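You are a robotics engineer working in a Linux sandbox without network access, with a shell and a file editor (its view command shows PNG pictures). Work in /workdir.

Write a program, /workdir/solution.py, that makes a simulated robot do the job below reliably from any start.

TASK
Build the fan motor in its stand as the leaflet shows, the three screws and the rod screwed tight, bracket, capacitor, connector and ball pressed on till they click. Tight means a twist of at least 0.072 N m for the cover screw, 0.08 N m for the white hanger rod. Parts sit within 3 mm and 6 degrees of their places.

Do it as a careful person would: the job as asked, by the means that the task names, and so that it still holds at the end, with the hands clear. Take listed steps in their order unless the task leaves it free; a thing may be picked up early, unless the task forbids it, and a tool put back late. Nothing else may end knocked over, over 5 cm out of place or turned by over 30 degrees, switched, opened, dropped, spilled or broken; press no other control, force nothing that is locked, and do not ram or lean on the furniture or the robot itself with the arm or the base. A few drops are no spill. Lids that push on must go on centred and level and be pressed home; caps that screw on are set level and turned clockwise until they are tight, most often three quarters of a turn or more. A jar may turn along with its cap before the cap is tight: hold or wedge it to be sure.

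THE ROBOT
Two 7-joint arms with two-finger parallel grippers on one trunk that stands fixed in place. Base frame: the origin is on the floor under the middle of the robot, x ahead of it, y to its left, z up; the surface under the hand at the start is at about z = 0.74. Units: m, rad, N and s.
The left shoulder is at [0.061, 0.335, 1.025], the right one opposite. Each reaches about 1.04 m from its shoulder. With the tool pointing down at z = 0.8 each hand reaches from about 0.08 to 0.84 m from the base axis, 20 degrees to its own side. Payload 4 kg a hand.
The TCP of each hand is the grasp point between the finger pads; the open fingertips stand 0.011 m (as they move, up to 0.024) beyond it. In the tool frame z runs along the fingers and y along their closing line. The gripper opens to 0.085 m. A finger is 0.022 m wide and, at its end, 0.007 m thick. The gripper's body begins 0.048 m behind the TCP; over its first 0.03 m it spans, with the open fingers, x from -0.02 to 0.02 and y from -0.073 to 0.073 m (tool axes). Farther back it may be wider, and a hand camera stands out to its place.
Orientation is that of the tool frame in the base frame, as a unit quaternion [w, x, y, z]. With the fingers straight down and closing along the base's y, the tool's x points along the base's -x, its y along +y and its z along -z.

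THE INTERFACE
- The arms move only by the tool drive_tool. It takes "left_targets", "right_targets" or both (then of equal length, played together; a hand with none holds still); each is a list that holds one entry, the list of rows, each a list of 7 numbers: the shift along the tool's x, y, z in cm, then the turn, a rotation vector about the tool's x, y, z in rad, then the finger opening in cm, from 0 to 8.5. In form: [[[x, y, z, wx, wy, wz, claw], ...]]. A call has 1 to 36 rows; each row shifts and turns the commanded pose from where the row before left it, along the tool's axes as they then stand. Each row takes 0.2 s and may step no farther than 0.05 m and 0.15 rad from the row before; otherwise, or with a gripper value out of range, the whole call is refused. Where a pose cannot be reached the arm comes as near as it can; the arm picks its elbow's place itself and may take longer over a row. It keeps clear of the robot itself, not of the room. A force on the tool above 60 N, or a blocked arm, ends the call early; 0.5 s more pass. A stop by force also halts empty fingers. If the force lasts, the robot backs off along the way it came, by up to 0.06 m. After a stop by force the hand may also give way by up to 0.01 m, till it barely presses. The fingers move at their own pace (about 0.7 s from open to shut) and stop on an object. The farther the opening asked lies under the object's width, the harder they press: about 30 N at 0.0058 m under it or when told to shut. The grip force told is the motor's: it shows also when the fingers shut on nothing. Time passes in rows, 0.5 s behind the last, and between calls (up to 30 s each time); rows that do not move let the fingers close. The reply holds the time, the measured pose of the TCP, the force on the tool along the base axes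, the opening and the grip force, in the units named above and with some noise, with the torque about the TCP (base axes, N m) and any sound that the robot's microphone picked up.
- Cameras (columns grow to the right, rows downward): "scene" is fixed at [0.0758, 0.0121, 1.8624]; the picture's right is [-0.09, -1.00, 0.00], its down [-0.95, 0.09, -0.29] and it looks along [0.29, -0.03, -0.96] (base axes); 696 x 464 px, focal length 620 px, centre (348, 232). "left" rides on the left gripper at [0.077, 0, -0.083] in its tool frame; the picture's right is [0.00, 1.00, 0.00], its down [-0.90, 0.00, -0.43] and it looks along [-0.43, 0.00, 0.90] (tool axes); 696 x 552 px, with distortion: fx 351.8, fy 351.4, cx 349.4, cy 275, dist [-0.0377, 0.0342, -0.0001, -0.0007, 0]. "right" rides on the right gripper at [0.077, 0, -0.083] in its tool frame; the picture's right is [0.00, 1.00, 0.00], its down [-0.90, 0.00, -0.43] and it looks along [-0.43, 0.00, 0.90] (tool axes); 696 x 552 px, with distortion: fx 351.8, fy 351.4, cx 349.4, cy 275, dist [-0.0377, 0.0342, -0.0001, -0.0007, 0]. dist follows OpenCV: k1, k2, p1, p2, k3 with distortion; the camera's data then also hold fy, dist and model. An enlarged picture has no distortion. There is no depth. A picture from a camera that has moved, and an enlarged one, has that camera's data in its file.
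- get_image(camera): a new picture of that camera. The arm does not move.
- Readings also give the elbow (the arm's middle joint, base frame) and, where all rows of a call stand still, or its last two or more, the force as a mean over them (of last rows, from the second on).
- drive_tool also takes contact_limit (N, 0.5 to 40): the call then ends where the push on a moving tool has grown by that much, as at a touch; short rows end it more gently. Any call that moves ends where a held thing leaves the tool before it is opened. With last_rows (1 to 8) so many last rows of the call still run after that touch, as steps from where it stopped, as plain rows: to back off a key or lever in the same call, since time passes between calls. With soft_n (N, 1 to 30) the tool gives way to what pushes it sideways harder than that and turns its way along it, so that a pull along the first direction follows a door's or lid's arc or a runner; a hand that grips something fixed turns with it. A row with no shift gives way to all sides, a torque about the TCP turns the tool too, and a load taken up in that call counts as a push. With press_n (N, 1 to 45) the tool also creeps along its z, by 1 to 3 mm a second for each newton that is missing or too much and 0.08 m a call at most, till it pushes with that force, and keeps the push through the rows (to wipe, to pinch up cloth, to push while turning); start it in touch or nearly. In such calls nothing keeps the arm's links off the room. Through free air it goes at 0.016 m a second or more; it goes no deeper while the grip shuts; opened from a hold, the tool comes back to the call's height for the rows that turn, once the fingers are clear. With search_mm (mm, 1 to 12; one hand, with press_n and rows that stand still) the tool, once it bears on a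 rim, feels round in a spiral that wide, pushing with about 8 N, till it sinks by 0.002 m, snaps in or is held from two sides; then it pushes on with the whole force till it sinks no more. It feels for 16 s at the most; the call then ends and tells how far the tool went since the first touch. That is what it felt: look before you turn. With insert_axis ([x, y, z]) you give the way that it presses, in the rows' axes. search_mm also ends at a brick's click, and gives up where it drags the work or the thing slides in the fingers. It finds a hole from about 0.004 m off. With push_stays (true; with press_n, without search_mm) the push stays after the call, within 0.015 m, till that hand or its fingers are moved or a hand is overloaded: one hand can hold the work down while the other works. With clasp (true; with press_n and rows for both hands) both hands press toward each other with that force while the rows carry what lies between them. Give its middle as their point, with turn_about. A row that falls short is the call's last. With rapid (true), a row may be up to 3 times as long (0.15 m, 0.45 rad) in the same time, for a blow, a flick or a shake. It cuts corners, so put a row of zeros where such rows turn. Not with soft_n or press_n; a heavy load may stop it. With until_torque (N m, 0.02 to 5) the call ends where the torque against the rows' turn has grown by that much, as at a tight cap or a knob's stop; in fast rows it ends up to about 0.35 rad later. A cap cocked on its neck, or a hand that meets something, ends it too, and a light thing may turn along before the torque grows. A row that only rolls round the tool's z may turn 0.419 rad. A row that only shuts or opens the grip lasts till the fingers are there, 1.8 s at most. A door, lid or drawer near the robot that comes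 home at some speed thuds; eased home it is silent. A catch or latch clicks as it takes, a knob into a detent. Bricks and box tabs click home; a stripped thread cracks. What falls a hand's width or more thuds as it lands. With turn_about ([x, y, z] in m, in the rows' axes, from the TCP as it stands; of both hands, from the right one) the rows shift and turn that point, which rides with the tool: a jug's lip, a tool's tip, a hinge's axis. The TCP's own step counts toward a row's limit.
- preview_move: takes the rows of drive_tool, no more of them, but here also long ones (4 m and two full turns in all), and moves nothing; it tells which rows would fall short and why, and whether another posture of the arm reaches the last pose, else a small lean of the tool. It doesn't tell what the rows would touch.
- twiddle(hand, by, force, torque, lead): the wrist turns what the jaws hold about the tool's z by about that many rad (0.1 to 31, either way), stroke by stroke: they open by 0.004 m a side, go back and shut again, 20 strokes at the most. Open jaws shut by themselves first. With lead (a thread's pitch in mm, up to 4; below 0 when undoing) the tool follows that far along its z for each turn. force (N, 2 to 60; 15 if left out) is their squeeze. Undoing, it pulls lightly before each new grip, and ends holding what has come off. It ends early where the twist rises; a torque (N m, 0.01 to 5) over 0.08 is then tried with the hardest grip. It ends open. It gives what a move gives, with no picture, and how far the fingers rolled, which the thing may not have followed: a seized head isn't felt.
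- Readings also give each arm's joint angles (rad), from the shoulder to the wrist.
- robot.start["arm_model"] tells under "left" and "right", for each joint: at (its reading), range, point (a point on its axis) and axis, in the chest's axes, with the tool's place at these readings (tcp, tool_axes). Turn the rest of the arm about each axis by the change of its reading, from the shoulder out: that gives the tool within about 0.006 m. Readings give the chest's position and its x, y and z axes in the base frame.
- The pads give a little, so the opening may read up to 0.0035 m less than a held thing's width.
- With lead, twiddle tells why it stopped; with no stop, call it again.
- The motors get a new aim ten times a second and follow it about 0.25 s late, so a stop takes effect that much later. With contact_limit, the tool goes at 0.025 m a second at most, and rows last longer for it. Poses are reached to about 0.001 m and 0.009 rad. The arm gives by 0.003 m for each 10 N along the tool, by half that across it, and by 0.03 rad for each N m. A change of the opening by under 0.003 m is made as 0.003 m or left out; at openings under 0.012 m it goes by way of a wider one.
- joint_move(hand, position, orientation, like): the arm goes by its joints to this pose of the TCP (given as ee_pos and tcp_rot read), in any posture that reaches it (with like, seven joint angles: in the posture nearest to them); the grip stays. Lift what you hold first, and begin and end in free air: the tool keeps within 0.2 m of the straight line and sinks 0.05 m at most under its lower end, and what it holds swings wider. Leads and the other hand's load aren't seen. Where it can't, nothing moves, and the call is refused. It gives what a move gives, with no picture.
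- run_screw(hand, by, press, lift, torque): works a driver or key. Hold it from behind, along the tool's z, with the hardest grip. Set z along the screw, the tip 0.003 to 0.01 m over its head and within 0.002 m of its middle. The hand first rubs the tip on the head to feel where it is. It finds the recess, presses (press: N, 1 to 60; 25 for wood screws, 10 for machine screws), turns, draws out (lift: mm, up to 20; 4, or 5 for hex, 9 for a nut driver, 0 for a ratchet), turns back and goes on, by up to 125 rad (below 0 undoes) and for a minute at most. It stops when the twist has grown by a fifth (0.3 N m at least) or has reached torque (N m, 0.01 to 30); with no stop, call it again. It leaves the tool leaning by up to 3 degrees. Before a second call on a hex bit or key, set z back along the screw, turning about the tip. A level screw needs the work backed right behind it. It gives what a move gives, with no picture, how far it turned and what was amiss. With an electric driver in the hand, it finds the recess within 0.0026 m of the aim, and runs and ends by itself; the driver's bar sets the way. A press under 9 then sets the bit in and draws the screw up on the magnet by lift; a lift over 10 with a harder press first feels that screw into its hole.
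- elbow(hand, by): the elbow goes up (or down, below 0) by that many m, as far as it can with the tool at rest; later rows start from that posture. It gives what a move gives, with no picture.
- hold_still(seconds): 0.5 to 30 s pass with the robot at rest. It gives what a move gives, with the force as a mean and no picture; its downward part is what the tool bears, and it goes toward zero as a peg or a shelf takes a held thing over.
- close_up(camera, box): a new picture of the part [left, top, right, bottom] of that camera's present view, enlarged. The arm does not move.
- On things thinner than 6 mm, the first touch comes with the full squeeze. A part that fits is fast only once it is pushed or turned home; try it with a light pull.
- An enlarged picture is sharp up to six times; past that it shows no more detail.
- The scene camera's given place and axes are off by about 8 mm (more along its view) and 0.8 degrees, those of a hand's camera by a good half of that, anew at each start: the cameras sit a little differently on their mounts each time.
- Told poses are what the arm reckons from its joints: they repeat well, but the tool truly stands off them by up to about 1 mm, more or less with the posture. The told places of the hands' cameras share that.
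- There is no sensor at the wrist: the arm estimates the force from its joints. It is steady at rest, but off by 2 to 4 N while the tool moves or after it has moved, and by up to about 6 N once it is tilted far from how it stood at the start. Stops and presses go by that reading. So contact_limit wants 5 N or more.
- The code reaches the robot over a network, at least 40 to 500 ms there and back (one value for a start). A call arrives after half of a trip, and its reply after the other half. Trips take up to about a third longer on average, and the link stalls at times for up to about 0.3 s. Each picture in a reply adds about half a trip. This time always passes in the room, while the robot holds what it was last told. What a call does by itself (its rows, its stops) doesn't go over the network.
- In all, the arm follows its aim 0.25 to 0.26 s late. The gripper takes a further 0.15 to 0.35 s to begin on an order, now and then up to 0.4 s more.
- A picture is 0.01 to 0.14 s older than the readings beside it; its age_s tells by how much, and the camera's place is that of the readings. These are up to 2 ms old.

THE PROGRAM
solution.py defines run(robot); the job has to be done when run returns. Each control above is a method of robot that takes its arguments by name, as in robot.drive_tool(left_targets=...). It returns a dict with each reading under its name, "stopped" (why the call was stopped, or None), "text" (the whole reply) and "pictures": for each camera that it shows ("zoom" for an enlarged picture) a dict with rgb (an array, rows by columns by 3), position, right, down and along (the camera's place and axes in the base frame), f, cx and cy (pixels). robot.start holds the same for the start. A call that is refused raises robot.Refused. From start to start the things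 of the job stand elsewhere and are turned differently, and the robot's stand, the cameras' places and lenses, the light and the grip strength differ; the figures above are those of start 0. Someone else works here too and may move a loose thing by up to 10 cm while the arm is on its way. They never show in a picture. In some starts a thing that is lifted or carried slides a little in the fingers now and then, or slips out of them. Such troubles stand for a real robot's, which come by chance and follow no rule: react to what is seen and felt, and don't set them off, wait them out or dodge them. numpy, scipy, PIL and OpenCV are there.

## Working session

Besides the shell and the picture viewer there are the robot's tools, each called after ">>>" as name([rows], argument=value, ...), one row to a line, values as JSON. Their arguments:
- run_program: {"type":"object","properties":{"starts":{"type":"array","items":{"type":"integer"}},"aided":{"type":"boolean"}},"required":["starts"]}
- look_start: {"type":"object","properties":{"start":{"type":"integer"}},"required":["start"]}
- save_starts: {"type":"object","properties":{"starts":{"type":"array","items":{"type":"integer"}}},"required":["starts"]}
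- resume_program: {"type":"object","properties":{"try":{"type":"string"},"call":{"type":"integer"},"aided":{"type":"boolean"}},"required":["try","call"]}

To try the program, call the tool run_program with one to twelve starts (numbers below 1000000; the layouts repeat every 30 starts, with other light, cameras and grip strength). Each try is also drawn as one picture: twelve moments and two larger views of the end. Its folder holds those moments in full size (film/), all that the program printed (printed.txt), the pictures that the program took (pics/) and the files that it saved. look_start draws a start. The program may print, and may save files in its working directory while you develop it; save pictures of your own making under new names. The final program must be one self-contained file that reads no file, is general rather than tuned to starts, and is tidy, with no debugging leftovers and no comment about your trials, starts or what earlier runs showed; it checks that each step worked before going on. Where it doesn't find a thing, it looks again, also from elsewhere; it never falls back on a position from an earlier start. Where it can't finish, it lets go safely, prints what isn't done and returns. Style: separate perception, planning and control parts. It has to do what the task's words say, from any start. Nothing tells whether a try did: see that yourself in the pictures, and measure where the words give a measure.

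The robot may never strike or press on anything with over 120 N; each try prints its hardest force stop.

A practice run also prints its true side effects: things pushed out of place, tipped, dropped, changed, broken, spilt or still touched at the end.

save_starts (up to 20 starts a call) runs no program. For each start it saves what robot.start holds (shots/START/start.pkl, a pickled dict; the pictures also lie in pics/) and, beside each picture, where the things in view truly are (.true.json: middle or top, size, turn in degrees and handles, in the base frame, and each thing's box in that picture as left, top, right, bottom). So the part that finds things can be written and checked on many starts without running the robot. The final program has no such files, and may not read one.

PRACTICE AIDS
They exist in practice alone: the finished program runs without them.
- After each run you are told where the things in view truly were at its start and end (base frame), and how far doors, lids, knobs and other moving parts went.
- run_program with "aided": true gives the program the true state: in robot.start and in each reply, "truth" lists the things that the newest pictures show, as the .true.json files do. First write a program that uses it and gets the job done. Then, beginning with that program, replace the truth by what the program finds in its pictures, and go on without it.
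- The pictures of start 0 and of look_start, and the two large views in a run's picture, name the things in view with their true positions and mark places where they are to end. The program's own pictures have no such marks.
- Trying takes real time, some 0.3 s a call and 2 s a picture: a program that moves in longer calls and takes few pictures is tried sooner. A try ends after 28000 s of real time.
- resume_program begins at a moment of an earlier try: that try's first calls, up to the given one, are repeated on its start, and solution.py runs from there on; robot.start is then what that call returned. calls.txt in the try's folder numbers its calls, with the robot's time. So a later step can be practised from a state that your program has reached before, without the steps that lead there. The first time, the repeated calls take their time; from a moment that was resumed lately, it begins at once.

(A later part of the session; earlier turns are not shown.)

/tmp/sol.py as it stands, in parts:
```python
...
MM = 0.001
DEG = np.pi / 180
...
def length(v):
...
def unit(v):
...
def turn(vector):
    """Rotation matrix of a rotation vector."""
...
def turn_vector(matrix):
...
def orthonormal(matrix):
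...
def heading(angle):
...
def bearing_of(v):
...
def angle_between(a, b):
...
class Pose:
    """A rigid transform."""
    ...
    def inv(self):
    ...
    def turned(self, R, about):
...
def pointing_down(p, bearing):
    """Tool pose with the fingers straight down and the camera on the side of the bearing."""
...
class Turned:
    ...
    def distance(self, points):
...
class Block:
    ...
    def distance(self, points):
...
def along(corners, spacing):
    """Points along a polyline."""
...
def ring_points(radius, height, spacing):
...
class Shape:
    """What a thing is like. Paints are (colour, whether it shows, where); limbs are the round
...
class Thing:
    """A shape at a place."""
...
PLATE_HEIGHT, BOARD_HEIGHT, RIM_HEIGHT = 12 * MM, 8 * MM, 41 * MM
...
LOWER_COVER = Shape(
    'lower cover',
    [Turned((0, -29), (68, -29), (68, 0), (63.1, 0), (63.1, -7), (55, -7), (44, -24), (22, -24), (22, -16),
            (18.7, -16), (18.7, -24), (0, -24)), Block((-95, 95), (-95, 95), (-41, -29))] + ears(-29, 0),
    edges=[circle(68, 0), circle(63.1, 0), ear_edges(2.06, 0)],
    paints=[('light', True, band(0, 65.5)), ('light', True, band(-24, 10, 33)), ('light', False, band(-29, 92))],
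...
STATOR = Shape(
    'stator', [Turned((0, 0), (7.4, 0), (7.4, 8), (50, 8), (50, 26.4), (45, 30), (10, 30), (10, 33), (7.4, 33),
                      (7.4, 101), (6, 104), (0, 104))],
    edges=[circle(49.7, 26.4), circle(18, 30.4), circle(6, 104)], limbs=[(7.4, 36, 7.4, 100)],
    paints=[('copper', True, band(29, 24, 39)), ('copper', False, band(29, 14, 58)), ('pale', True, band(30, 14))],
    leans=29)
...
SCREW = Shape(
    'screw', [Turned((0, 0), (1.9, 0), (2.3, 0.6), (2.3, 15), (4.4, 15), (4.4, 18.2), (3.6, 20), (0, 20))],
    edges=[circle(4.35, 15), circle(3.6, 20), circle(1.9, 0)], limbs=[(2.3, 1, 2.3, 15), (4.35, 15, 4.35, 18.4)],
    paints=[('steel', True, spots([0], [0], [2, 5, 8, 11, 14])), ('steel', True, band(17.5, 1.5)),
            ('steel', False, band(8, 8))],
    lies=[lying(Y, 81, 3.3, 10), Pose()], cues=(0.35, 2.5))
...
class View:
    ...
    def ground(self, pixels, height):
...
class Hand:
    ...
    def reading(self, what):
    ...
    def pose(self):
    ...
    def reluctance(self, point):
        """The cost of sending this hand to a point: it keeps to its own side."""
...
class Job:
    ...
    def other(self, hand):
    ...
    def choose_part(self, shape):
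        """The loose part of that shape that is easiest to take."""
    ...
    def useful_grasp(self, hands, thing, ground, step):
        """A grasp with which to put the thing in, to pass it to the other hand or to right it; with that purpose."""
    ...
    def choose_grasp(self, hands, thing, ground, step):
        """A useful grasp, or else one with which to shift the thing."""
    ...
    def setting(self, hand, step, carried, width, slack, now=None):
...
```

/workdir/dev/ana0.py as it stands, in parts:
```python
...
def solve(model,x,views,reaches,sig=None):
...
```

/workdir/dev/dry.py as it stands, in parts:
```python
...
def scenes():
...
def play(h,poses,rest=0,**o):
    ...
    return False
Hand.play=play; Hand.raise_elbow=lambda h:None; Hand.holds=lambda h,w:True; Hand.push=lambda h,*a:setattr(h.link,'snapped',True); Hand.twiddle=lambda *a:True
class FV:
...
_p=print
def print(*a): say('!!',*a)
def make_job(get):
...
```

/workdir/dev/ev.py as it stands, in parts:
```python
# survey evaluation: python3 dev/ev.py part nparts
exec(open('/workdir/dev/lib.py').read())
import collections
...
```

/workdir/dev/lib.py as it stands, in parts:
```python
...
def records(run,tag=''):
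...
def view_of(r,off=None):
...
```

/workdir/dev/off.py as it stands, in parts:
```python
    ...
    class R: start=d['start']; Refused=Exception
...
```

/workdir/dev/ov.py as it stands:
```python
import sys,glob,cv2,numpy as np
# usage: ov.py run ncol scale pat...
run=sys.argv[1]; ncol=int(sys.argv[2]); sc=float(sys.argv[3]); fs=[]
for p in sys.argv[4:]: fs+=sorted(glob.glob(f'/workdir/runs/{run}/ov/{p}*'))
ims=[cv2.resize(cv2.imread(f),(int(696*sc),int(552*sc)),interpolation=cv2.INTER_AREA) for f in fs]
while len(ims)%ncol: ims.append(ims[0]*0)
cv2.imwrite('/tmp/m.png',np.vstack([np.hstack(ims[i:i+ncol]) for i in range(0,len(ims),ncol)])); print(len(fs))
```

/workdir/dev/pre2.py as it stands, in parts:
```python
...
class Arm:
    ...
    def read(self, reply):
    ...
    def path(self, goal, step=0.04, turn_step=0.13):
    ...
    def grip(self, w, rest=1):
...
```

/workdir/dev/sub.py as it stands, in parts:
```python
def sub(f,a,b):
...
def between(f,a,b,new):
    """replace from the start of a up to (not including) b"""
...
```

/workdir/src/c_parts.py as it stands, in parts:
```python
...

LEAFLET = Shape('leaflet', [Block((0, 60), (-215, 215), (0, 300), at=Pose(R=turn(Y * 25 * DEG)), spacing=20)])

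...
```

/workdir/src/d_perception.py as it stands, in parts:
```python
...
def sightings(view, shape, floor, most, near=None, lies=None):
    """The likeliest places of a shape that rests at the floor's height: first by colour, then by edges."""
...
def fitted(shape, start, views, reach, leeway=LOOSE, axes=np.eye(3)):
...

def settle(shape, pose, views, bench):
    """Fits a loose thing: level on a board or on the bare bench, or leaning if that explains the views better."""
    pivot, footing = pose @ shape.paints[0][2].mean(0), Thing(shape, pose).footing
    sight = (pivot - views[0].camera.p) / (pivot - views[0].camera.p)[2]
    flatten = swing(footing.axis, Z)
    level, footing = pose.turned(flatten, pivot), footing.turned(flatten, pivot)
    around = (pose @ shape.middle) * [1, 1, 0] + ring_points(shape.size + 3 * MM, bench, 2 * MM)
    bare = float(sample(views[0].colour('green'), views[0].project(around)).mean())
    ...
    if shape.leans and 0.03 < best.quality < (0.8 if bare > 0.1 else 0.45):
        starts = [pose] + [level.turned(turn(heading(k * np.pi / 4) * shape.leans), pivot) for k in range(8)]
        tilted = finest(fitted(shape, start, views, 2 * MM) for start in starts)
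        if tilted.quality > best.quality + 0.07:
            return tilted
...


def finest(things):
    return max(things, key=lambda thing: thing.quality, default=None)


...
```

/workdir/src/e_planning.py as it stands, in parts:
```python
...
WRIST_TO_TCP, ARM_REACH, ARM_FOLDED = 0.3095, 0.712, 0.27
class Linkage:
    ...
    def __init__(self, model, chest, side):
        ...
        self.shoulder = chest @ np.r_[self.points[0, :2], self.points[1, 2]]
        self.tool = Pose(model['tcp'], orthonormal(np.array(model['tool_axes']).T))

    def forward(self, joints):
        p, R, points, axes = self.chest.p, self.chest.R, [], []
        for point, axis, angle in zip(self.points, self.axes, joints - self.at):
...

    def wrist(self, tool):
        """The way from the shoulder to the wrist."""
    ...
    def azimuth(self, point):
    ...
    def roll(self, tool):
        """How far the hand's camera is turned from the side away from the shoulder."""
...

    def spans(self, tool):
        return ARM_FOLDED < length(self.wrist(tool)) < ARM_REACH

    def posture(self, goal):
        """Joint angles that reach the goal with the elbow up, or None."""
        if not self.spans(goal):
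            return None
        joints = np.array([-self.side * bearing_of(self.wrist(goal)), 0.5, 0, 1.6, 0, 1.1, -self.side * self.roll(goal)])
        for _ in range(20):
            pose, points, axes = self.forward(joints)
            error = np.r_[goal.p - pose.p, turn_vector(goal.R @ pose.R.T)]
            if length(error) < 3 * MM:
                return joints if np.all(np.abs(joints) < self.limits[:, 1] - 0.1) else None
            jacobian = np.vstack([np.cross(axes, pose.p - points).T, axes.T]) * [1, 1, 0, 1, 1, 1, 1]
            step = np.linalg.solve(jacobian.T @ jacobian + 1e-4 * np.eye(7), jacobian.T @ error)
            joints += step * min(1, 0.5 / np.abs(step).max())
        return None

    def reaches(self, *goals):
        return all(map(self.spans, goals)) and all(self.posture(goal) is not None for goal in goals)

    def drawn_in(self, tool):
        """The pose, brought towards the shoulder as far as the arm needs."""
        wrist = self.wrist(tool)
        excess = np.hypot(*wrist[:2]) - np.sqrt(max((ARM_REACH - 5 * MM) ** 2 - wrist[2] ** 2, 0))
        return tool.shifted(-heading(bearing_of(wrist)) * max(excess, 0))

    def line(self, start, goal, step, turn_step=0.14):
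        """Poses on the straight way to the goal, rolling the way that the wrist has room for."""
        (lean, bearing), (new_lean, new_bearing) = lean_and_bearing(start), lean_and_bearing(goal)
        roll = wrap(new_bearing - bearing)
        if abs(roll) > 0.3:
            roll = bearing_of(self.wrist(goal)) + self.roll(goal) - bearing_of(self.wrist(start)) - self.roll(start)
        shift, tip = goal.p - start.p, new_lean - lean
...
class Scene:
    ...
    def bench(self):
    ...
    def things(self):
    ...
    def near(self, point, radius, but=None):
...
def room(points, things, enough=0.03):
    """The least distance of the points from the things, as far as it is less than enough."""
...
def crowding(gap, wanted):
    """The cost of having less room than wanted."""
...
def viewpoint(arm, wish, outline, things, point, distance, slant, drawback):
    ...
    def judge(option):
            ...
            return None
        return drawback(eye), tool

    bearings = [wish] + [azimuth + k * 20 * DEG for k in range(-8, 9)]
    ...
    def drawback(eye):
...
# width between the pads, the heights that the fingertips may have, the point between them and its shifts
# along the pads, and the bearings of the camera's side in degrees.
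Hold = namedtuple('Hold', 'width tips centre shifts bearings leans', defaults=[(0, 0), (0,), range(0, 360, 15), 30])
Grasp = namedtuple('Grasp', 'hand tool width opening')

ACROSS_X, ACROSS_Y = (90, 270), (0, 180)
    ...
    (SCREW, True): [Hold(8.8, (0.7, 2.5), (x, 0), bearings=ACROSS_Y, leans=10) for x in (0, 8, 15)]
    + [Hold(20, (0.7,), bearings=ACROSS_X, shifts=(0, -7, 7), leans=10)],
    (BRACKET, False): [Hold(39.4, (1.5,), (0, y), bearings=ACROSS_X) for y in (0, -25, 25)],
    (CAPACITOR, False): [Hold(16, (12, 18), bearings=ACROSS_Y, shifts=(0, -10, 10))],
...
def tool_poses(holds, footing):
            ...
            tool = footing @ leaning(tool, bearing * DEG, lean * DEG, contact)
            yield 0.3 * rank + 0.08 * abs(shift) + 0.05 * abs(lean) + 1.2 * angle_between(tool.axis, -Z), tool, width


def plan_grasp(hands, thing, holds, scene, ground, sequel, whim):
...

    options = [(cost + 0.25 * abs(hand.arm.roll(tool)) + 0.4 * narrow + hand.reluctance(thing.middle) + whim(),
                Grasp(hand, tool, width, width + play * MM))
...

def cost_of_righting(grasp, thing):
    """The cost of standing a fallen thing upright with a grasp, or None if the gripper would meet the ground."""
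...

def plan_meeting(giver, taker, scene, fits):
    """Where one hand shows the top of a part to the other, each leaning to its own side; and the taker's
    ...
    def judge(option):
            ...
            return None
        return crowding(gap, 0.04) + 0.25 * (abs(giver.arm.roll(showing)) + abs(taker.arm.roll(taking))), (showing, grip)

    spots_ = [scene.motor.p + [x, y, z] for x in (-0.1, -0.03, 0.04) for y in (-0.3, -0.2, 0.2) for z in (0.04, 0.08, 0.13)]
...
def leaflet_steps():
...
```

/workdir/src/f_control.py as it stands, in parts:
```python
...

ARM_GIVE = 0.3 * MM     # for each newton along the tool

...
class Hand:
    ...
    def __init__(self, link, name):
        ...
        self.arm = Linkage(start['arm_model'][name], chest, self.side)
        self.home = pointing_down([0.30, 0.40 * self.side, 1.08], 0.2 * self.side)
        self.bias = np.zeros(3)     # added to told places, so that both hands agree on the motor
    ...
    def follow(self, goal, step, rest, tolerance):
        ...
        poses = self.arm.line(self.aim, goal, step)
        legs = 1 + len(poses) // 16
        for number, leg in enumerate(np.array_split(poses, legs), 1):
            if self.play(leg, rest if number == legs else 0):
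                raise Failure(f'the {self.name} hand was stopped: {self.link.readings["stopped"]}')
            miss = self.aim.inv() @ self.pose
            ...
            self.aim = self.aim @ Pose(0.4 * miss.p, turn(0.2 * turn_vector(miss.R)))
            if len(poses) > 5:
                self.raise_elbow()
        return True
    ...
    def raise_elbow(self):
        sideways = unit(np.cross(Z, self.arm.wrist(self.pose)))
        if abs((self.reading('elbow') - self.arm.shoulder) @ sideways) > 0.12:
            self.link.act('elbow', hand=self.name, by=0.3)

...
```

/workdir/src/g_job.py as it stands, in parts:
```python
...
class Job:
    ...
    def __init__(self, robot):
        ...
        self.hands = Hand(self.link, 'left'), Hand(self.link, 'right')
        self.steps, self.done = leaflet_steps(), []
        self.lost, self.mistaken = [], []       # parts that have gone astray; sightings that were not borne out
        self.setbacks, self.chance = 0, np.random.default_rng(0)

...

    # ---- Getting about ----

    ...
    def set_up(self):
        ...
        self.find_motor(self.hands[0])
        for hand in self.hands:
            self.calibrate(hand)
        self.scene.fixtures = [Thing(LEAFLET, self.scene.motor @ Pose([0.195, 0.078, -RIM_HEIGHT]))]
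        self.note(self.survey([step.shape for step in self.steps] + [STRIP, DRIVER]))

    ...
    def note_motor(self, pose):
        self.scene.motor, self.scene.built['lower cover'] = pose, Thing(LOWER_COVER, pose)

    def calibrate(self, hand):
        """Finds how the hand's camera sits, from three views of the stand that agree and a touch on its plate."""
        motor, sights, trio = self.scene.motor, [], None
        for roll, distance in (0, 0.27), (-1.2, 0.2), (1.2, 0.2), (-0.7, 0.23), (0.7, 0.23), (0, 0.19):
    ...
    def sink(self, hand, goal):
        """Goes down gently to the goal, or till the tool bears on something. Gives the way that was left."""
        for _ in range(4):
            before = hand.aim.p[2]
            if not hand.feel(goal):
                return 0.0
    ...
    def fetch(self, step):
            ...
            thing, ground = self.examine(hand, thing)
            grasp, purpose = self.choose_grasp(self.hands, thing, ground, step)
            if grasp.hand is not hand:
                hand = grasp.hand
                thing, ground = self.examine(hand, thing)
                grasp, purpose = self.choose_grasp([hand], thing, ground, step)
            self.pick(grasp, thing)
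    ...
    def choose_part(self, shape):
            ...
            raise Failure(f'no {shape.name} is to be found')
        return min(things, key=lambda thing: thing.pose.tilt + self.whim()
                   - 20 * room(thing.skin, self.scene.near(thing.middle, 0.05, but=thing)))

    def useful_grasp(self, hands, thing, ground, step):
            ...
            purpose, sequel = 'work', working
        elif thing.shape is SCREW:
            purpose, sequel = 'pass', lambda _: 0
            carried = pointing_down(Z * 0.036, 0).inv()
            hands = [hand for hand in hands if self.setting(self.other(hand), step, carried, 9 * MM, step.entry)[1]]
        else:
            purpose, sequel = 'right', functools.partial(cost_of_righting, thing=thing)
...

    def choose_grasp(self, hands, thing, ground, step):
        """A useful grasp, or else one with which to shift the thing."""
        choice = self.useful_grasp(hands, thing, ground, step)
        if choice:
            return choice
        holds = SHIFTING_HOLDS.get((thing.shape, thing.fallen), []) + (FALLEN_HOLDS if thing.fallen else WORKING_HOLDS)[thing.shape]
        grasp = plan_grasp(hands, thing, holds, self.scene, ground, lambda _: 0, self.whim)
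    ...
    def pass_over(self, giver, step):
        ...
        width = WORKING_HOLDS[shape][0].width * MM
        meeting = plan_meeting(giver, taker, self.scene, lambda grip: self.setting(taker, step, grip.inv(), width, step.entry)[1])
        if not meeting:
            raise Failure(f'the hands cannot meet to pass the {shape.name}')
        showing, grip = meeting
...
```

View /tmp/m.png

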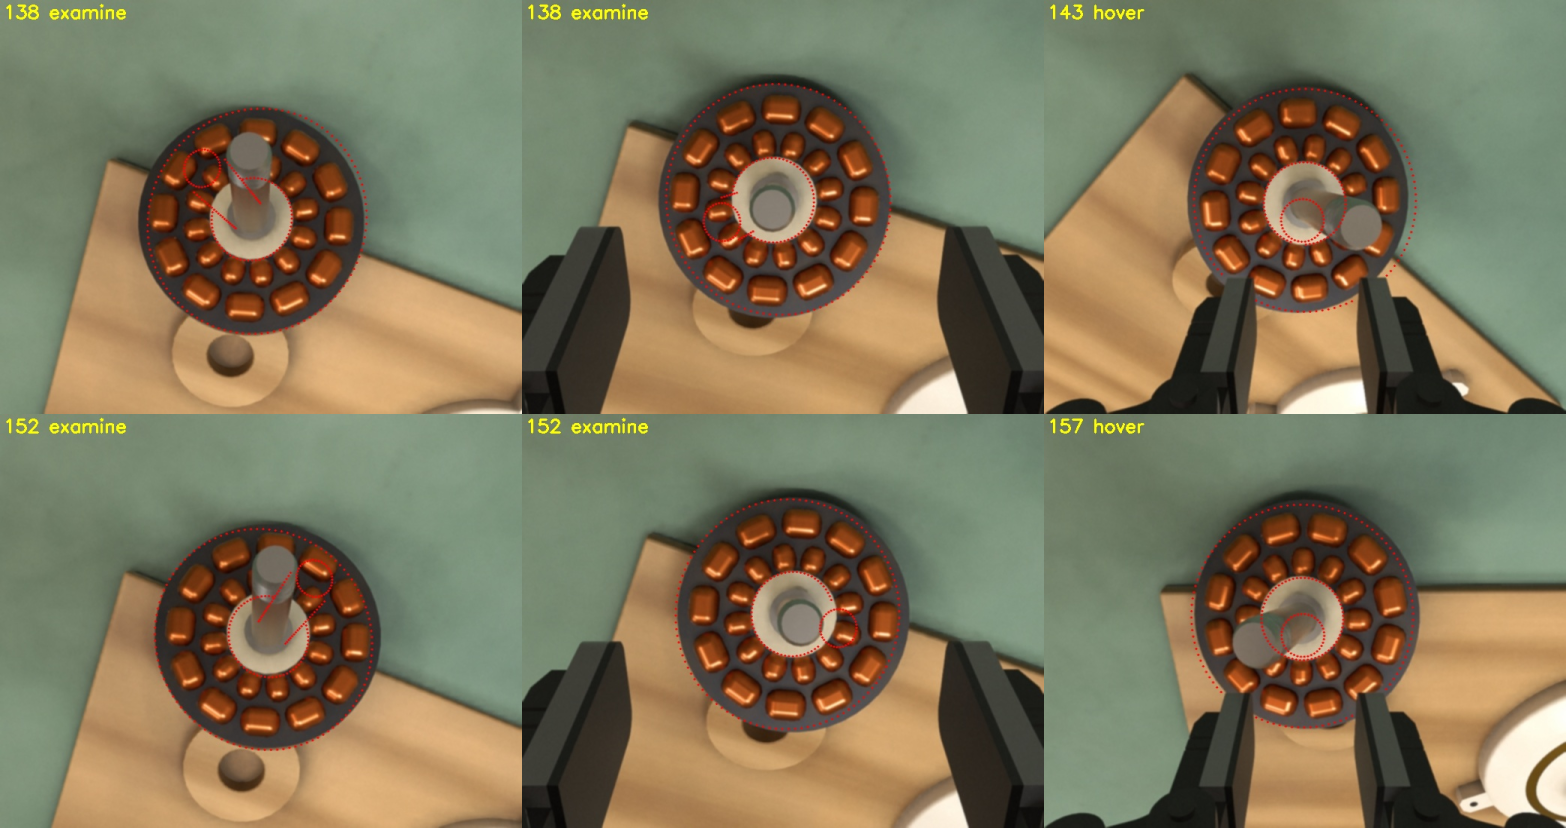

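```bash
cd /workdir && cat > /tmp/t2.py <<'E'
exec(open('/workdir/dev/lib.py').read())
src=open('/workdir/src/d_perception.py').read()
import re
base=src[src.index('def settle'):src.index('def finest')]
runs=['030_start7','030_start2','029_start7','029_start2','029_start19']
for run in runs:
    try: R=[r for r in records(run,'examine') if r['things'][0][0]=='stator']
    except Exception as e: print(run,e); continue
    for a,b in zip(R[::2],R[1::2]):
        try: (v1,T),(v2,_)=view_of(a),view_of(b)
        except Exception as e: print(run,repr(e)); continue
        tr=[o for o in a['truth'] or [] if 'stator' in o['name']]
        for n,reach in (8,2),(24,2),(36,2),(16,4),(24,3):
            exec(base.replace('k * np.pi / 4','k*2*np.pi/%d'%n).replace('range(8)','range(%d)'%n).replace('fitted(shape, start, views, 2 * MM) for','fitted(shape, start, views, %d * MM) for'%reach))
            t0=time.time()
            starts=[T[0].pose]+sightings(v1,STATOR,.748,1,(T[0].middle,12*MM))
            s=finest(settle(STATOR,p,[v1,v2],.740) for p in starts)
            print(run,a['at'],n,reach,'q%.2f tilt %.1f'%(s.quality,s.pose.tilt/DEG),(s.middle-tr[0]['centre'])*1e3 if tr else '','%.1fs'%(time.time()-t0))
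E
python3 /tmp/t2.py
```

```text
030_start7 138 8 2 q0.41 tilt 29.0 [-3.2   3.17 -0.92] 0.6s
030_start7 138 24 2 q0.70 tilt 29.2 [ 1.03 -0.98  1.09] 1.2s
030_start7 138 36 2 q0.70 tilt 29.3 [ 0.52 -0.36  1.16] 1.7s
030_start7 138 16 4 q0.71 tilt 29.3 [ 0.53 -0.39  1.06] 0.9s
030_start7 138 24 3 q0.73 tilt 29.1 [ 0.81 -0.63  1.17] 1.2s
030_start7 152 8 2 q0.42 tilt 29.7 [-1.  -5.3 -3.6] 0.6s
030_start7 152 24 2 q0.72 tilt 29.3 [ 1.06 -0.5   1.61] 1.2s
030_start7 152 36 2 q0.73 tilt 29.3 [ 0.95 -0.24  1.59] 1.6s
030_start7 152 16 4 q0.74 tilt 29.3 [ 0.96 -0.25  1.62] 0.8s
030_start7 152 24 3 q0.73 tilt 29.3 [ 0.96 -0.25  1.61] 1.2s
030_start2 163 8 2 q0.44 tilt 28.9 [-1.4  -0.86 -1.76] 0.6s
030_start2 163 24 2 q0.44 tilt 28.9 [-1.4  -0.86 -1.76] 1.1s
030_start2 163 36 2 q0.45 tilt 28.8 [-0.48 -0.75 -0.09] 1.6s
030_start2 163 16 4 q0.44 tilt 28.9 [-1.39 -0.87 -1.74] 0.8s
030_start2 163 24 3 q0.44 tilt 28.9 [-1.24 -0.81 -1.48] 1.1s
```

```bash
cd /workdir && python3 dev/ov.py 030_start2 3 0.75 0163 0167 0168; W=220 dev/lg 030_start2 155 191 "'elbow'\]\|remeasured"
```

```text
3
 155 330 inspect rotor ring miss (-0.6 -0.9 0) [0.94, 0.86] free (0.1 -0.2 0) tilt 1.1 [0.92, 0.86] truth d(-0.5 -1.2 0.2) t0 y-69.0
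 155 330 ===== stator cpu 36 20:56
 163 343 examined left stator q 0.43 (732.9 474.3 797.0) tilt 29.2 yaw -0.7 moved (-0.2 -0.6 0.2) truth d(-0.1 -0.7 1.0) t29 y114.0
 163 343 grasp work left in footing (-10.0 0.0 83.4) lean 30 tilt 3 roll -12 open 28.80
 167 351 hover (-0.2 -0.5 0) edge 0.88
 168 356 sank left left 0.00 at (739.1 472.1 828.5)
 170 360 picked opening 14.30 in hand (-32.7 0.0 76.7) grip 38.00
 180 381 regard stator shift (1.1 0.3 2.5) turn 1.1 edges [0.75, 0.5] spot (0.9 0.3 2.6) (-0.5 1.2 -0.3) q 0.63 eye -120 truth d(0.1 -0.3 0.4) t4 y164.0
 183 388 sank left left 7.50 at (559.2 99.5 844.3)
 183 388 over seat -0.50
 191 402 inspect stator miss (-0.8 -0.5 0) [0.95, 0.57] free (-0.3 -0.4 1.1) tilt 0.8 [0.82, 0.8] truth d(-1.0 -1.0 0.2) t0 y164.0
 191 402 ===== spacer cpu 38 20:56
```

View /tmp/m.png

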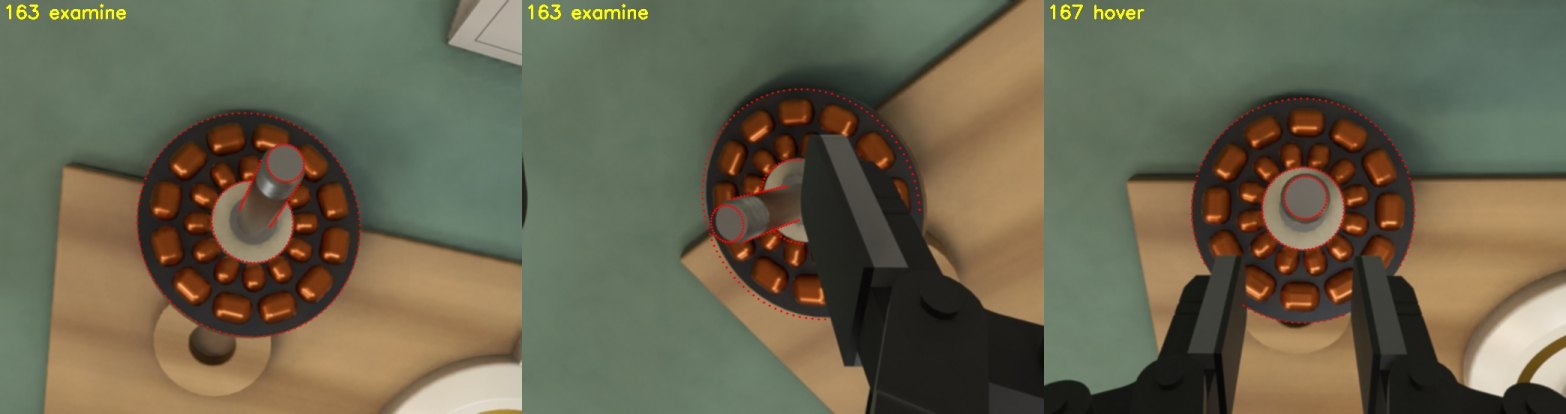

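```bash
cd /workdir && cat > /tmp/p1.py <<'E'
import sys; sys.path.insert(0,'dev')
from sub import *
sub('d','''        starts = [pose] + [level.turned(turn(heading(k * np.pi / 4) * shape.leans), pivot) for k in range(8)]
        tilted = finest(fitted(shape, start, views, 2 * MM) for start in starts)
''','''        bearings = np.linspace(0, 2 * np.pi, max(8, int(shape.size / (3 * MM))), endpoint=False)
        starts = [pose] + [level.turned(turn(heading(bearing) * shape.leans), pivot) for bearing in bearings]
        tilted = finest(fitted(shape, start, views, max(2 * MM, shape.size / 20)) for start in starts)
''')
sub('c','''LEAFLET = Shape(''','''# The leaflet stands behind the motor, and a wall runs along the right end of the bench.
LEAFLET_PLACE, WALL_DISTANCE = Pose([0.195, 0.078, -RIM_HEIGHT]), 0.637
LEAFLET = Shape(''')
sub('e','''        self.tool = Pose(model['tcp'], orthonormal(np.array(model['tool_axes']).T))
''','''        self.tool = Pose(model['tcp'], orthonormal(np.array(model['tool_axes']).T))
        self.wall = -np.inf                     # the y of the wall
        self.neighbour = np.zeros((0, 3))       # points along the other arm, where it waits
''')
sub('e','''    def wrist(self, tool):''','''    def towards(self, goal, joints, free=np.ones(7)):
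        """The least motion of the free joints that brings the tool towards the goal, and how far that is."""
        pose, points, axes = self.forward(joints)
        error = np.r_[goal.p - pose.p, turn_vector(goal.R @ pose.R.T)]
        jacobian = np.vstack([np.cross(axes, pose.p - points).T, axes.T]) * free
        step = np.linalg.solve(jacobian.T @ jacobian + 1e-4 * np.eye(7), jacobian.T @ error)
        return step * 0.5 / max(np.abs(step).max(), 0.5), length(error)

    def bones(self, joints):
        """Points along the arm, from the shoulder to the TCP."""
        pose, points, _ = self.forward(joints)
        return along(np.array([*points[1::2], pose.p]), 0.05)

    def wrist(self, tool):''')
between('e','    def spans(self, tool):','    def reaches(self','''    def spans(self, tool):
        wrist = self.wrist(tool)
        return ARM_FOLDED < length(wrist) < ARM_REACH and min(tool.p[1], self.shoulder[1] + wrist[1]) > self.wall + 0.11

    def posture(self, goal):
        """Joint angles that reach the goal with the elbow up and clear of the other arm, or None."""
        if not self.spans(goal):
            return None
        joints = np.array([-self.side * bearing_of(self.wrist(goal)), 0.5, 0, 1.6, 0, 1.1, -self.side * self.roll(goal)])
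        for _ in range(20):
            step, miss = self.towards(goal, joints, np.arange(7) != 2)
            if miss < 3 * MM:
                apart = np.all(length(self.bones(joints)[:, None] - self.neighbour) > 0.17)
                return joints if apart and np.all(np.abs(joints) < self.limits[:, 1] - 0.1) else None
            joints += step
        return None

    def elbow_astray(self, joints, leeway=0.0):
        """Whether the elbow has swung far to a side, or towards a wall that is near."""
        shoulder, elbow, wrist = self.forward(joints)[1][1::2]
        leftward = (elbow - shoulder) @ unit(np.cross(Z, wrist - shoulder))
        return abs(leftward) > 0.12 + 4 * leeway or (leftward < -0.015 and elbow[1] < self.wall + 0.12 - leeway)

    def leg(self, joints, poses):
        """How many of the poses the arm can go through before its elbow has to be raised."""
        for count, pose in enumerate(poses[:24], 1):
            for _ in range(2):
                joints = joints + self.towards(pose, joints)[0]
            if self.elbow_astray(joints, 0.02):
                break
        return count

''')
sub('e','''        return drawback(eye), tool
''','''        return drawback(eye) + 3 * abs(seen[0] / seen[2]), tool
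''')
sub('e','''# along the pads, and the bearings of the camera's side in degrees.
Hold = namedtuple('Hold', 'width tips centre shifts bearings leans', defaults=[(0, 0), (0,), range(0, 360, 15), 30])
''','''# along the pads. The bearings of the camera's side and the greatest lean are in degrees.
Hold = namedtuple('Hold', 'width tips centre shifts bearings leans cost', defaults=[(0, 0), (0,), range(0, 360, 15), 30, 0])
''')
sub('e','''    + [Hold(20, (0.7,), bearings=ACROSS_X, shifts=(0, -7, 7), leans=10)],
''','''    + [Hold(20 * abs(np.sin(k * DEG)) + 5.6 * abs(np.cos(k * DEG)), (0.7,), (0, 0), (0, -4, 4, -8, 8, -12, 12), (k, k + 180), 0, 1.5)
       for k in range(15, 180, 15)],
''')
sub('e','''            yield 0.3 * rank + 0.08 * abs(shift) + 0.05 * abs(lean) + 1.2 * angle_between(tool.axis, -Z), tool, width
''','''            cost = hold.cost + 0.3 * rank + 0.08 * abs(shift) + 0.05 * abs(lean)
            yield cost + 1.2 * angle_between(tool.axis, -Z), tool, width
''')
sub('e','''hand.reluctance(thing.middle) + whim(),''','''hand.reluctance(thing.middle) + whim(hand, tool),''')
sub('e','''def plan_meeting(giver, taker, scene, fits):''','''def plan_meeting(giver, taker, scene, fits, whim):''')
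sub('e','''        return crowding(gap, 0.04) + 0.25 * (abs(giver.arm.roll(showing)) + abs(taker.arm.roll(taking))), (showing, grip)
''','''        rolls = abs(giver.arm.roll(showing)) + abs(taker.arm.roll(taking))
        return crowding(gap, 0.04) + 0.25 * rolls + whim(giver, showing), (showing, grip)
''')
sub('f','ARM_GIVE = 0.3 * MM     # for each newton along the tool','ARM_GIVE = 0.5 * MM     # for each newton of a steady push')
sub('f','[0.30, 0.40 * self.side, 1.08], 0.2 * self.side','[0.30, 0.36 * self.side, 1.08], 0.1 * self.side')
sub('f','''        legs = 1 + len(poses) // 16
        for number, leg in enumerate(np.array_split(poses, legs), 1):
            if self.play(leg, rest if number == legs else 0):
''','''        long_way = len(poses) > 5
        while poses:
            count = self.arm.leg(self.reading('joint angles'), poses) if long_way else len(poses)
            leg, poses = poses[:count], poses[count:]
            if self.play(leg, 0 if poses else rest):
''')
sub('f','''            if len(poses) > 5:
''','''            if long_way:
''')
sub('f','''        sideways = unit(np.cross(Z, self.arm.wrist(self.pose)))
        if abs((self.reading('elbow') - self.arm.shoulder) @ sideways) > 0.12:
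''','''        if self.arm.elbow_astray(self.reading('joint angles')):
''')
sub('g','''        self.steps, self.done = leaflet_steps(), []
''','''        for hand in self.hands:
            self.other(hand).arm.neighbour = hand.arm.bones(hand.arm.posture(hand.home))
        self.steps, self.done = leaflet_steps(), []
''')
between('g','        self.setbacks, self.chance =','    # ---- Getting about','''        self.setbacks = 0

    def whim(self, hand, tool):
        """A cost by chance for each way to hold a hand. It changes and grows with the setbacks in a step."""
        leanings = np.random.default_rng([self.setbacks, hand.side + 1]).uniform(-1, 1, (3, 3))
        return 0.25 * self.setbacks * (1 + np.sin(2 * np.sum(leanings * tool.R) + 3 * leanings[0, 0]))

''')
sub('g','''self.scene.motor @ Pose([0.195, 0.078, -RIM_HEIGHT]))]''','''self.scene.motor @ LEAFLET_PLACE)]''')
sub('g','''Thing(LOWER_COVER, pose)

''','''Thing(LOWER_COVER, pose)
        for hand in self.hands:
            hand.arm.wall = pose.p[1] - WALL_DISTANCE

''')
sub('g','''        return min(things, key=lambda thing: thing.pose.tilt + self.whim()
                   - 20 * room(thing.skin, self.scene.near(thing.middle, 0.05, but=thing)))
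''','''        things.sort(key=lambda thing: thing.pose.tilt - 20 * room(thing.skin, self.scene.near(thing.middle, 0.05, but=thing)))
        return things[self.setbacks // 3 % len(things)]
''')
sub('g','''        elif thing.shape is SCREW:
            purpose, sequel = 'pass', lambda _: 0
''','''        elif thing.shape is SCREW:
            if overhangs(thing, ground):
                return None
            purpose, sequel = 'pass', lambda _: 0
''')
sub('e','''def cost_of_righting(''','''def overhangs(screw, ground):
    """Whether a fallen screw's foot may hang over an edge, where the pads would miss it."""
    return ground.distance(screw.footing @ (ring_points(7 * MM, 0, 3 * MM) - X * 9 * MM)).max() > 1.5 * MM


def cost_of_righting(''')
sub('g','''        for _ in range(4):
            thing = self.choose_part(step.shape)
''','''        for turn_ in range(4):
            thing = self.choose_part(step.shape)
''')
sub('g','''            grasp, purpose = self.choose_grasp(self.hands, thing, ground, step)
            if grasp.hand''','''            awkward = thing.fallen and turn_ == 0 and self.setbacks % 3 == 2
            grasp, purpose = self.choose_grasp(self.hands, thing, ground, step, awkward)
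            if grasp.hand''')
sub('g','''self.choose_grasp([hand], thing, ground, step)''','''self.choose_grasp([hand], thing, ground, step, awkward)''')
sub('g','''    def choose_grasp(self, hands, thing, ground, step):
        """A useful grasp, or else one with which to shift the thing."""
        choice = self.useful_grasp(hands, thing, ground, step)
        if choice:
            return choice
''','''    def choose_grasp(self, hands, thing, ground, step, awkward):
        """A useful grasp; or, if there is none or the thing has proved to lie awkwardly, one with which to shift it."""
        choice = not awkward and self.useful_grasp(hands, thing, ground, step)
        if choice:
            return choice
''')
sub('g','''        meeting = plan_meeting(giver, taker, self.scene, lambda grip: self.setting(taker, step, grip.inv(), width, step.entry)[1])
''','''        meeting = plan_meeting(giver, taker, self.scene,
                               lambda grip: self.setting(taker, step, grip.inv(), width, step.entry)[1], self.whim)
''')
E
python3 /tmp/p1.py; sed -i 's/Hand.play=play; Hand.raise_elbow=lambda h:None;/Hand.play=play; Hand.raise_elbow=lambda h:None; Linkage.leg=lambda a,j,p:len(p);/' dev/dry.py; (python3 dev/dry.py 0 2 > /tmp/d0.txt 2>&1 & python3 dev/dry.py 1 2 > /tmp/d1.txt 2>&1; wait); cat /tmp/d0.txt /tmp/d1.txt | cut -c1-420
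```

```text
020_start1 25s rows 5649 screw:pass r l0 o14; screw:pass r l0 o14; screw:shift l l0 o14; screw:shift l l0 o14; screw:pass l l0 o14; capacitor:right r l35 o14; capacitor:work r l20 o14; connector:work r l10 o14; rod:work r l10 o14; bell:work r l20 o14; ball:work r l20 o14;
020_start2 38s rows 6133 spacer:shift l l5 o14; spacer:right l l55 o14; screw:pass r l0 o14; screw:pass r l0 o14; screw:shift r l0 o14; screw:pass r l0 o14; capacitor:shift r l0 o14; capacitor:right r l35 o14; capacitor:work r l10 o14; rod:work r l10 o14; bell:work r l10 o14; ball:work r l10 o14;
021_start10 26s rows 5446 screw:pass r l0 o14; screw:shift r l0 o8; screw:pass r l0 o14; capacitor:work r l10 o14; rod:work r l10 o14; bell:work r l10 o14; ball:work r l10 o14;
021_start17 22s rows 5402 screw:pass r l0 o14; screw:pass r l0 o14; screw:shift r l0 o14; screw:pass r l0 o14; collar:work r l10 o14; bracket:work r l10 o8; capacitor:work r l20 o14; connector:work r l10 o14; rod:work r l20 o14; bell:work r l20 o14; ball:work r l20 o14;
021_start22 16s rows 5534 screw:pass r l0 o14; screw:pass r l0 o14; screw:shift r l0 o14; screw:pass r l0 o14; bracket:work r l0 o8; capacitor:shift r l0 o14; capacitor:right r l45 o14;
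021_start6 12s rows 5324 spacer:work l l10 o14; screw:pass r l0 o14; screw:pass r l0 o14; bracket:work r l0 o8; capacitor:shift r l0 o14; capacitor:right r l35 o14;
021_start8 10s rows 1937 bearing:work l l10 o14; spacer:work l l10 o14; bearing:work l l30 o14; !! screw 2: there is no room for the fingers at the screw !! screw 2: there is no room for the fingers at the screw FAILED giving up at the screw 2
026_start0 11s rows 5049 screw:pass r l0 o14; screw:shift r l10 o14; screw:pass r l0 o14;
029_start1 23s rows 5541 screw:pass r l0 o14; screw:pass r l0 o14; screw:shift l l0 o14; screw:shift l l0 o14; screw:pass l l0 o14; connector:work r l10 o14; rod:work r l10 o14; bell:work r l20 o14; ball:work r l20 o14;
029_start11 14s rows 4957 bearing:work l l10 o14; screw:pass r l0 o8; screw:pass r l0 o14;
029_start4 7s rows 1925 bearing:work l l10 o14; spacer:work l l10 o14; !! screw 2: there is no room for the fingers at the screw !! screw 2: there is no room for the fingers at the screw FAILED giving up at the screw 2
030_start0 10s rows 5159 screw:shift r l0 o14; screw:pass r l0 o14; screw:shift r l10 o14; screw:pass r l0 o14;
030_start2 29s rows 5633 stator:work l l30 o14; spacer:work l l10 o14; screw:pass r l0 o14; screw:pass r l0 o14; screw:shift r l0 o14; screw:pass r l0 o14; capacitor:shift r l0 o14; capacitor:work r l10 o14; rod:work r l10 o14; bell:work r l10 o14; ball:work r l10 o14;
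bearing hidden 0.00/0.09 angle 94/92 | rotor ring hidden 0.17/0.17 angle 91/91 | stator hidden 0.06/0.31 angle 90/61 | spacer hidden 0.09/0.17 angle 95/94 | upper cover hidden 0.10/0.14 angle 74/66 | screw hidden 0.00/0.36 angle 93/91 | collar hidden 0.00/0.14 angle 95/85 | bracket hidden 0.24/0.25 angle 92/92 | capacitor hidden 0.00/0.21 angle 95/94 | connector hidden 0.09/0.14 angle 94/34 | rod hidden 0.07/0.45 ang
020_start24 26s rows 5536 stator:work l l10 o14; screw:pass r l0 o14; capacitor:shift r l0 o14; capacitor:right r l35 o8; connector:work r l10 o14; rod:work r l10 o14; bell:work r l20 o14; ball:work r l20 o14;
021_start14 12s rows 5622 screw:pass r l0 o14; screw:shift r l0 o14; screw:pass r l0 o14; screw:shift r l0 o14; screw:pass r l0 o14; bracket:work r l0 o8; capacitor:right r l35 o5; connector:work r l20 o14;
021_start19 27s rows 5644 stator:work l l30 o14; spacer:work l l10 o14; screw:pass r l0 o14; screw:shift r l0 o14; screw:pass r l0 o14; screw:pass r l0 o14; bracket:work l l0 o8; bracket:work l l0 o8; capacitor:right r l35 o14; capacitor:work r l10 o14; connector:work r l10 o14; rod:work r l10 o14; bell:work r l10 o14; ball:work r l10 o14;
021_start3 11s rows 4881 screw:pass r l0 o14;
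021_start7 19s rows 5459 bearing:work l l10 o14; screw:pass r l0 o14; screw:pass r l0 o14; capacitor:right l l45 o14; capacitor:right l l45 o14; ball:work r l10 o14;
025_start2 35s rows 6078 stator:work l l30 o14; spacer:shift l l5 o14; spacer:right l l55 o14; screw:pass r l0 o14; screw:pass r l0 o14; screw:shift r l0 o14; screw:pass r l0 o14; capacitor:shift r l0 o14; capacitor:right r l35 o14; capacitor:work r l10 o14; rod:work r l10 o14; bell:work r l10 o14; ball:work r l10 o14;
026_start6 11s rows 5346 spacer:work l l10 o14; screw:pass r l0 o14; screw:pass r l0 o14; capacitor:shift r l0 o14; capacitor:right r l35 o14;
029_start10 26s rows 5617 screw:pass r l0 o14; screw:shift r l0 o5; screw:pass r l0 o14; capacitor:right r l35 o14; rod:work r l10 o14; bell:work r l10 o14; ball:work r l10 o14;
029_start17 22s rows 5588 screw:pass r l0 o14; screw:pass r l0 o14; screw:shift r l0 o14; screw:pass r l0 o14; collar:work r l10 o14; bracket:work r l10 o14; capacitor:shift r l0 o14; capacitor:work r l20 o14; connector:work r l10 o14; rod:work r l20 o14; bell:work r l20 o14; ball:work r l20 o14;
029_start5 10s rows 4969 screw:shift r l10 o14; screw:pass r l0 o14;
030_start17 21s rows 5474 screw:pass r l0 o14; screw:pass r l0 o14; screw:shift r l0 o14; screw:pass r l0 o14; collar:work r l10 o14; bracket:work r l10 o14; capacitor:work r l20 o14; connector:work r l10 o14; rod:work r l20 o14; bell:work r l20 o14; ball:work r l20 o14;
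030_start7 19s rows 5466 stator:work l l20 o14; bearing:work l l10 o14; screw:pass r l0 o14; screw:pass r l0 o14; bracket:work l l0 o8; bracket:work l l0 o8; capacitor:right l l45 o14; capacitor:right l l45 o14; ball:work r l10 o14;
bearing hidden 0.00/0.09 angle 94/92 | rotor ring hidden 0.11/0.17 angle 101/91 | stator hidden 0.06/0.31 angle 90/61 | spacer hidden 0.10/0.21 angle 94/93 | upper cover hidden 0.10/0.14 angle 75/67 | screw hidden 0.09/0.35 angle 93/92 | collar hidden 0.00/0.21 angle 94/85 | bracket hidden 0.25/0.25 angle 92/92 | capacitor hidden 0.15/0.23 angle 95/94 | connector hidden 0.06/0.14 angle 94/32 | rod hidden 0.11/0.45 an
```

```bash
cd /workdir && W=220 dev/lg 030_start7 795 850 "'elbow'\]\|remeasured" | grep -A14 "capacitor cpu"; python3 - <<'E'
import sys; sys.path.insert(0,'dev')
from sub import *
sub('e','''    return ground.distance(screw.footing @ (ring_points(7 * MM, 0, 3 * MM) - X * 9 * MM)).max() > 1.5 * MM
''','''    return ground.distance(screw.footing @ [-X * 17 * MM])[0] > 5 * MM
''')
E
cat > /tmp/t3.py <<'E'
import sys; sys.argv=['x']
__name__='z'
exec(open('/workdir/dev/dry.py').read())
for name,get in scenes():
    if name in('029_start4','021_start8'):
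        job=make_job(get)
        for t in job.scene.loose:
            if t.shape is SCREW: _p(name,t.pose.p*1e3,t.pose.tilt/DEG,[h.arm.posture(pointing_down(t.pose.p+Z*.036,h.arm.azimuth(t.pose.p))) for h in job.hands], job.scene.motor.p)
E
python3 /tmp/t3.py
```

```text
 798 1545 ===== capacitor cpu 55 21:20
 806 1557 examined right capacitor q 0.71 (350.5 -225.4 756.6) tilt 90.0 yaw -111.1 moved (0.2 -0.4 0) truth d(0.5 -0.4 0.6) t90 y-16.0
 806 1557 grasp right left in footing (0 -19.4 25.4) lean 45 tilt 45 roll 61 open 48.00
 815 1573 examined left capacitor q 0.72 (349.8 -225.0 756.6) tilt 90.0 yaw -110.9 moved (-0.7 0.4 0.0) truth d(-0.2 0 0.6) t90 y-16.0
 815 1573 grasp right left in footing (0 -19.4 25.4) lean 45 tilt 45 roll 61 open 48.00
 817 1581 MISSED aim left (331.7 -218.1 843.2) (8.8 -9.1 0.0) [-1.4 -1.9 -0.8 1.6 -1.9 1.8 0.1]
 819 1584 MISSED aim left (331.7 -218.1 804.0) (0.4 -1.2 39.6) [-1.4 -2.1 -0.5 1.7 -2.1 1.8 -0.2]
 820 1585 MISSED aim left (331.7 -218.1 804.0) (0.4 -1.2 39.5) [-1.4 -2.1 -0.5 1.7 -2.1 1.8 -0.2]
 820 1585 PRINT capacitor: the left hand cannot reach [ 0.3 -0.2 0.8]
 832 1603 examined right capacitor q 0.71 (350.4 -225.4 756.6) tilt 90.0 yaw -111.2 moved (0.6 -0.3 0) truth d(0.4 -0.4 0.6) t90 y-16.0
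 832 1603 grasp right left in footing (0 -21.6 22.9) lean 55 tilt 55 roll 65 open 48.00
 842 1620 examined left capacitor q 0.65 (349.6 -225.2 756.6) tilt 90.0 yaw -111.2 moved (-0.8 0.2 0.0) truth d(-0.4 -0.2 0.6) t90 y-16.0
 842 1620 grasp right left in footing (0 -19.4 25.4) lean 45 tilt 45 roll 61 open 48.00
 844 1628 MISSED aim left (331.5 -218.2 843.0) (8.5 -9.2 0.5) [-1.4 -1.9 -0.8 1.6 -1.9 1.8 0.1]
 846 1631 MISSED aim left (331.5 -218.2 804.0) (1.7 -0.5 38.9) [-1.4 -2.1 -0.5 1.7 -2.1 1.8 -0.2]
021_start8 [288.58 -98.24 748.  ] 0.0 [array([ 1.08,  0.74,  0.  ,  1.71, -0.  ,  0.69,  0.  ]), array([ 0.79,  0.53,  0.  ,  2.25, -0.  ,  0.36,  0.  ])] [0.42 0.06 0.78]
021_start8 [ 265.05 -252.15  749.74] 81.0 [None, None] [0.42 0.06 0.78]
021_start8 [ 258.09 -190.81  749.74] 81.0 [array([ 1.21,  0.86,  0.  ,  1.42, -0.  ,  0.86,  0.  ]), None] [0.42 0.06 0.78]
029_start4 [ 288.57 -182.87  748.4 ] 0.0 [array([ 1.15,  0.87,  0.  ,  1.41, -0.  ,  0.87,  0.  ]), array([ 0.57,  0.48,  0.  ,  2.41, -0.  ,  0.25,  0.  ])] [0.42 0.01 0.78]
029_start4 [ 287.87 -218.28  748.4 ] 0.0 [None, None] [0.42 0.01 0.78]
029_start4 [ 308.9  -238.05  750.14] 81.0 [None, None] [0.42 0.01 0.78]
```

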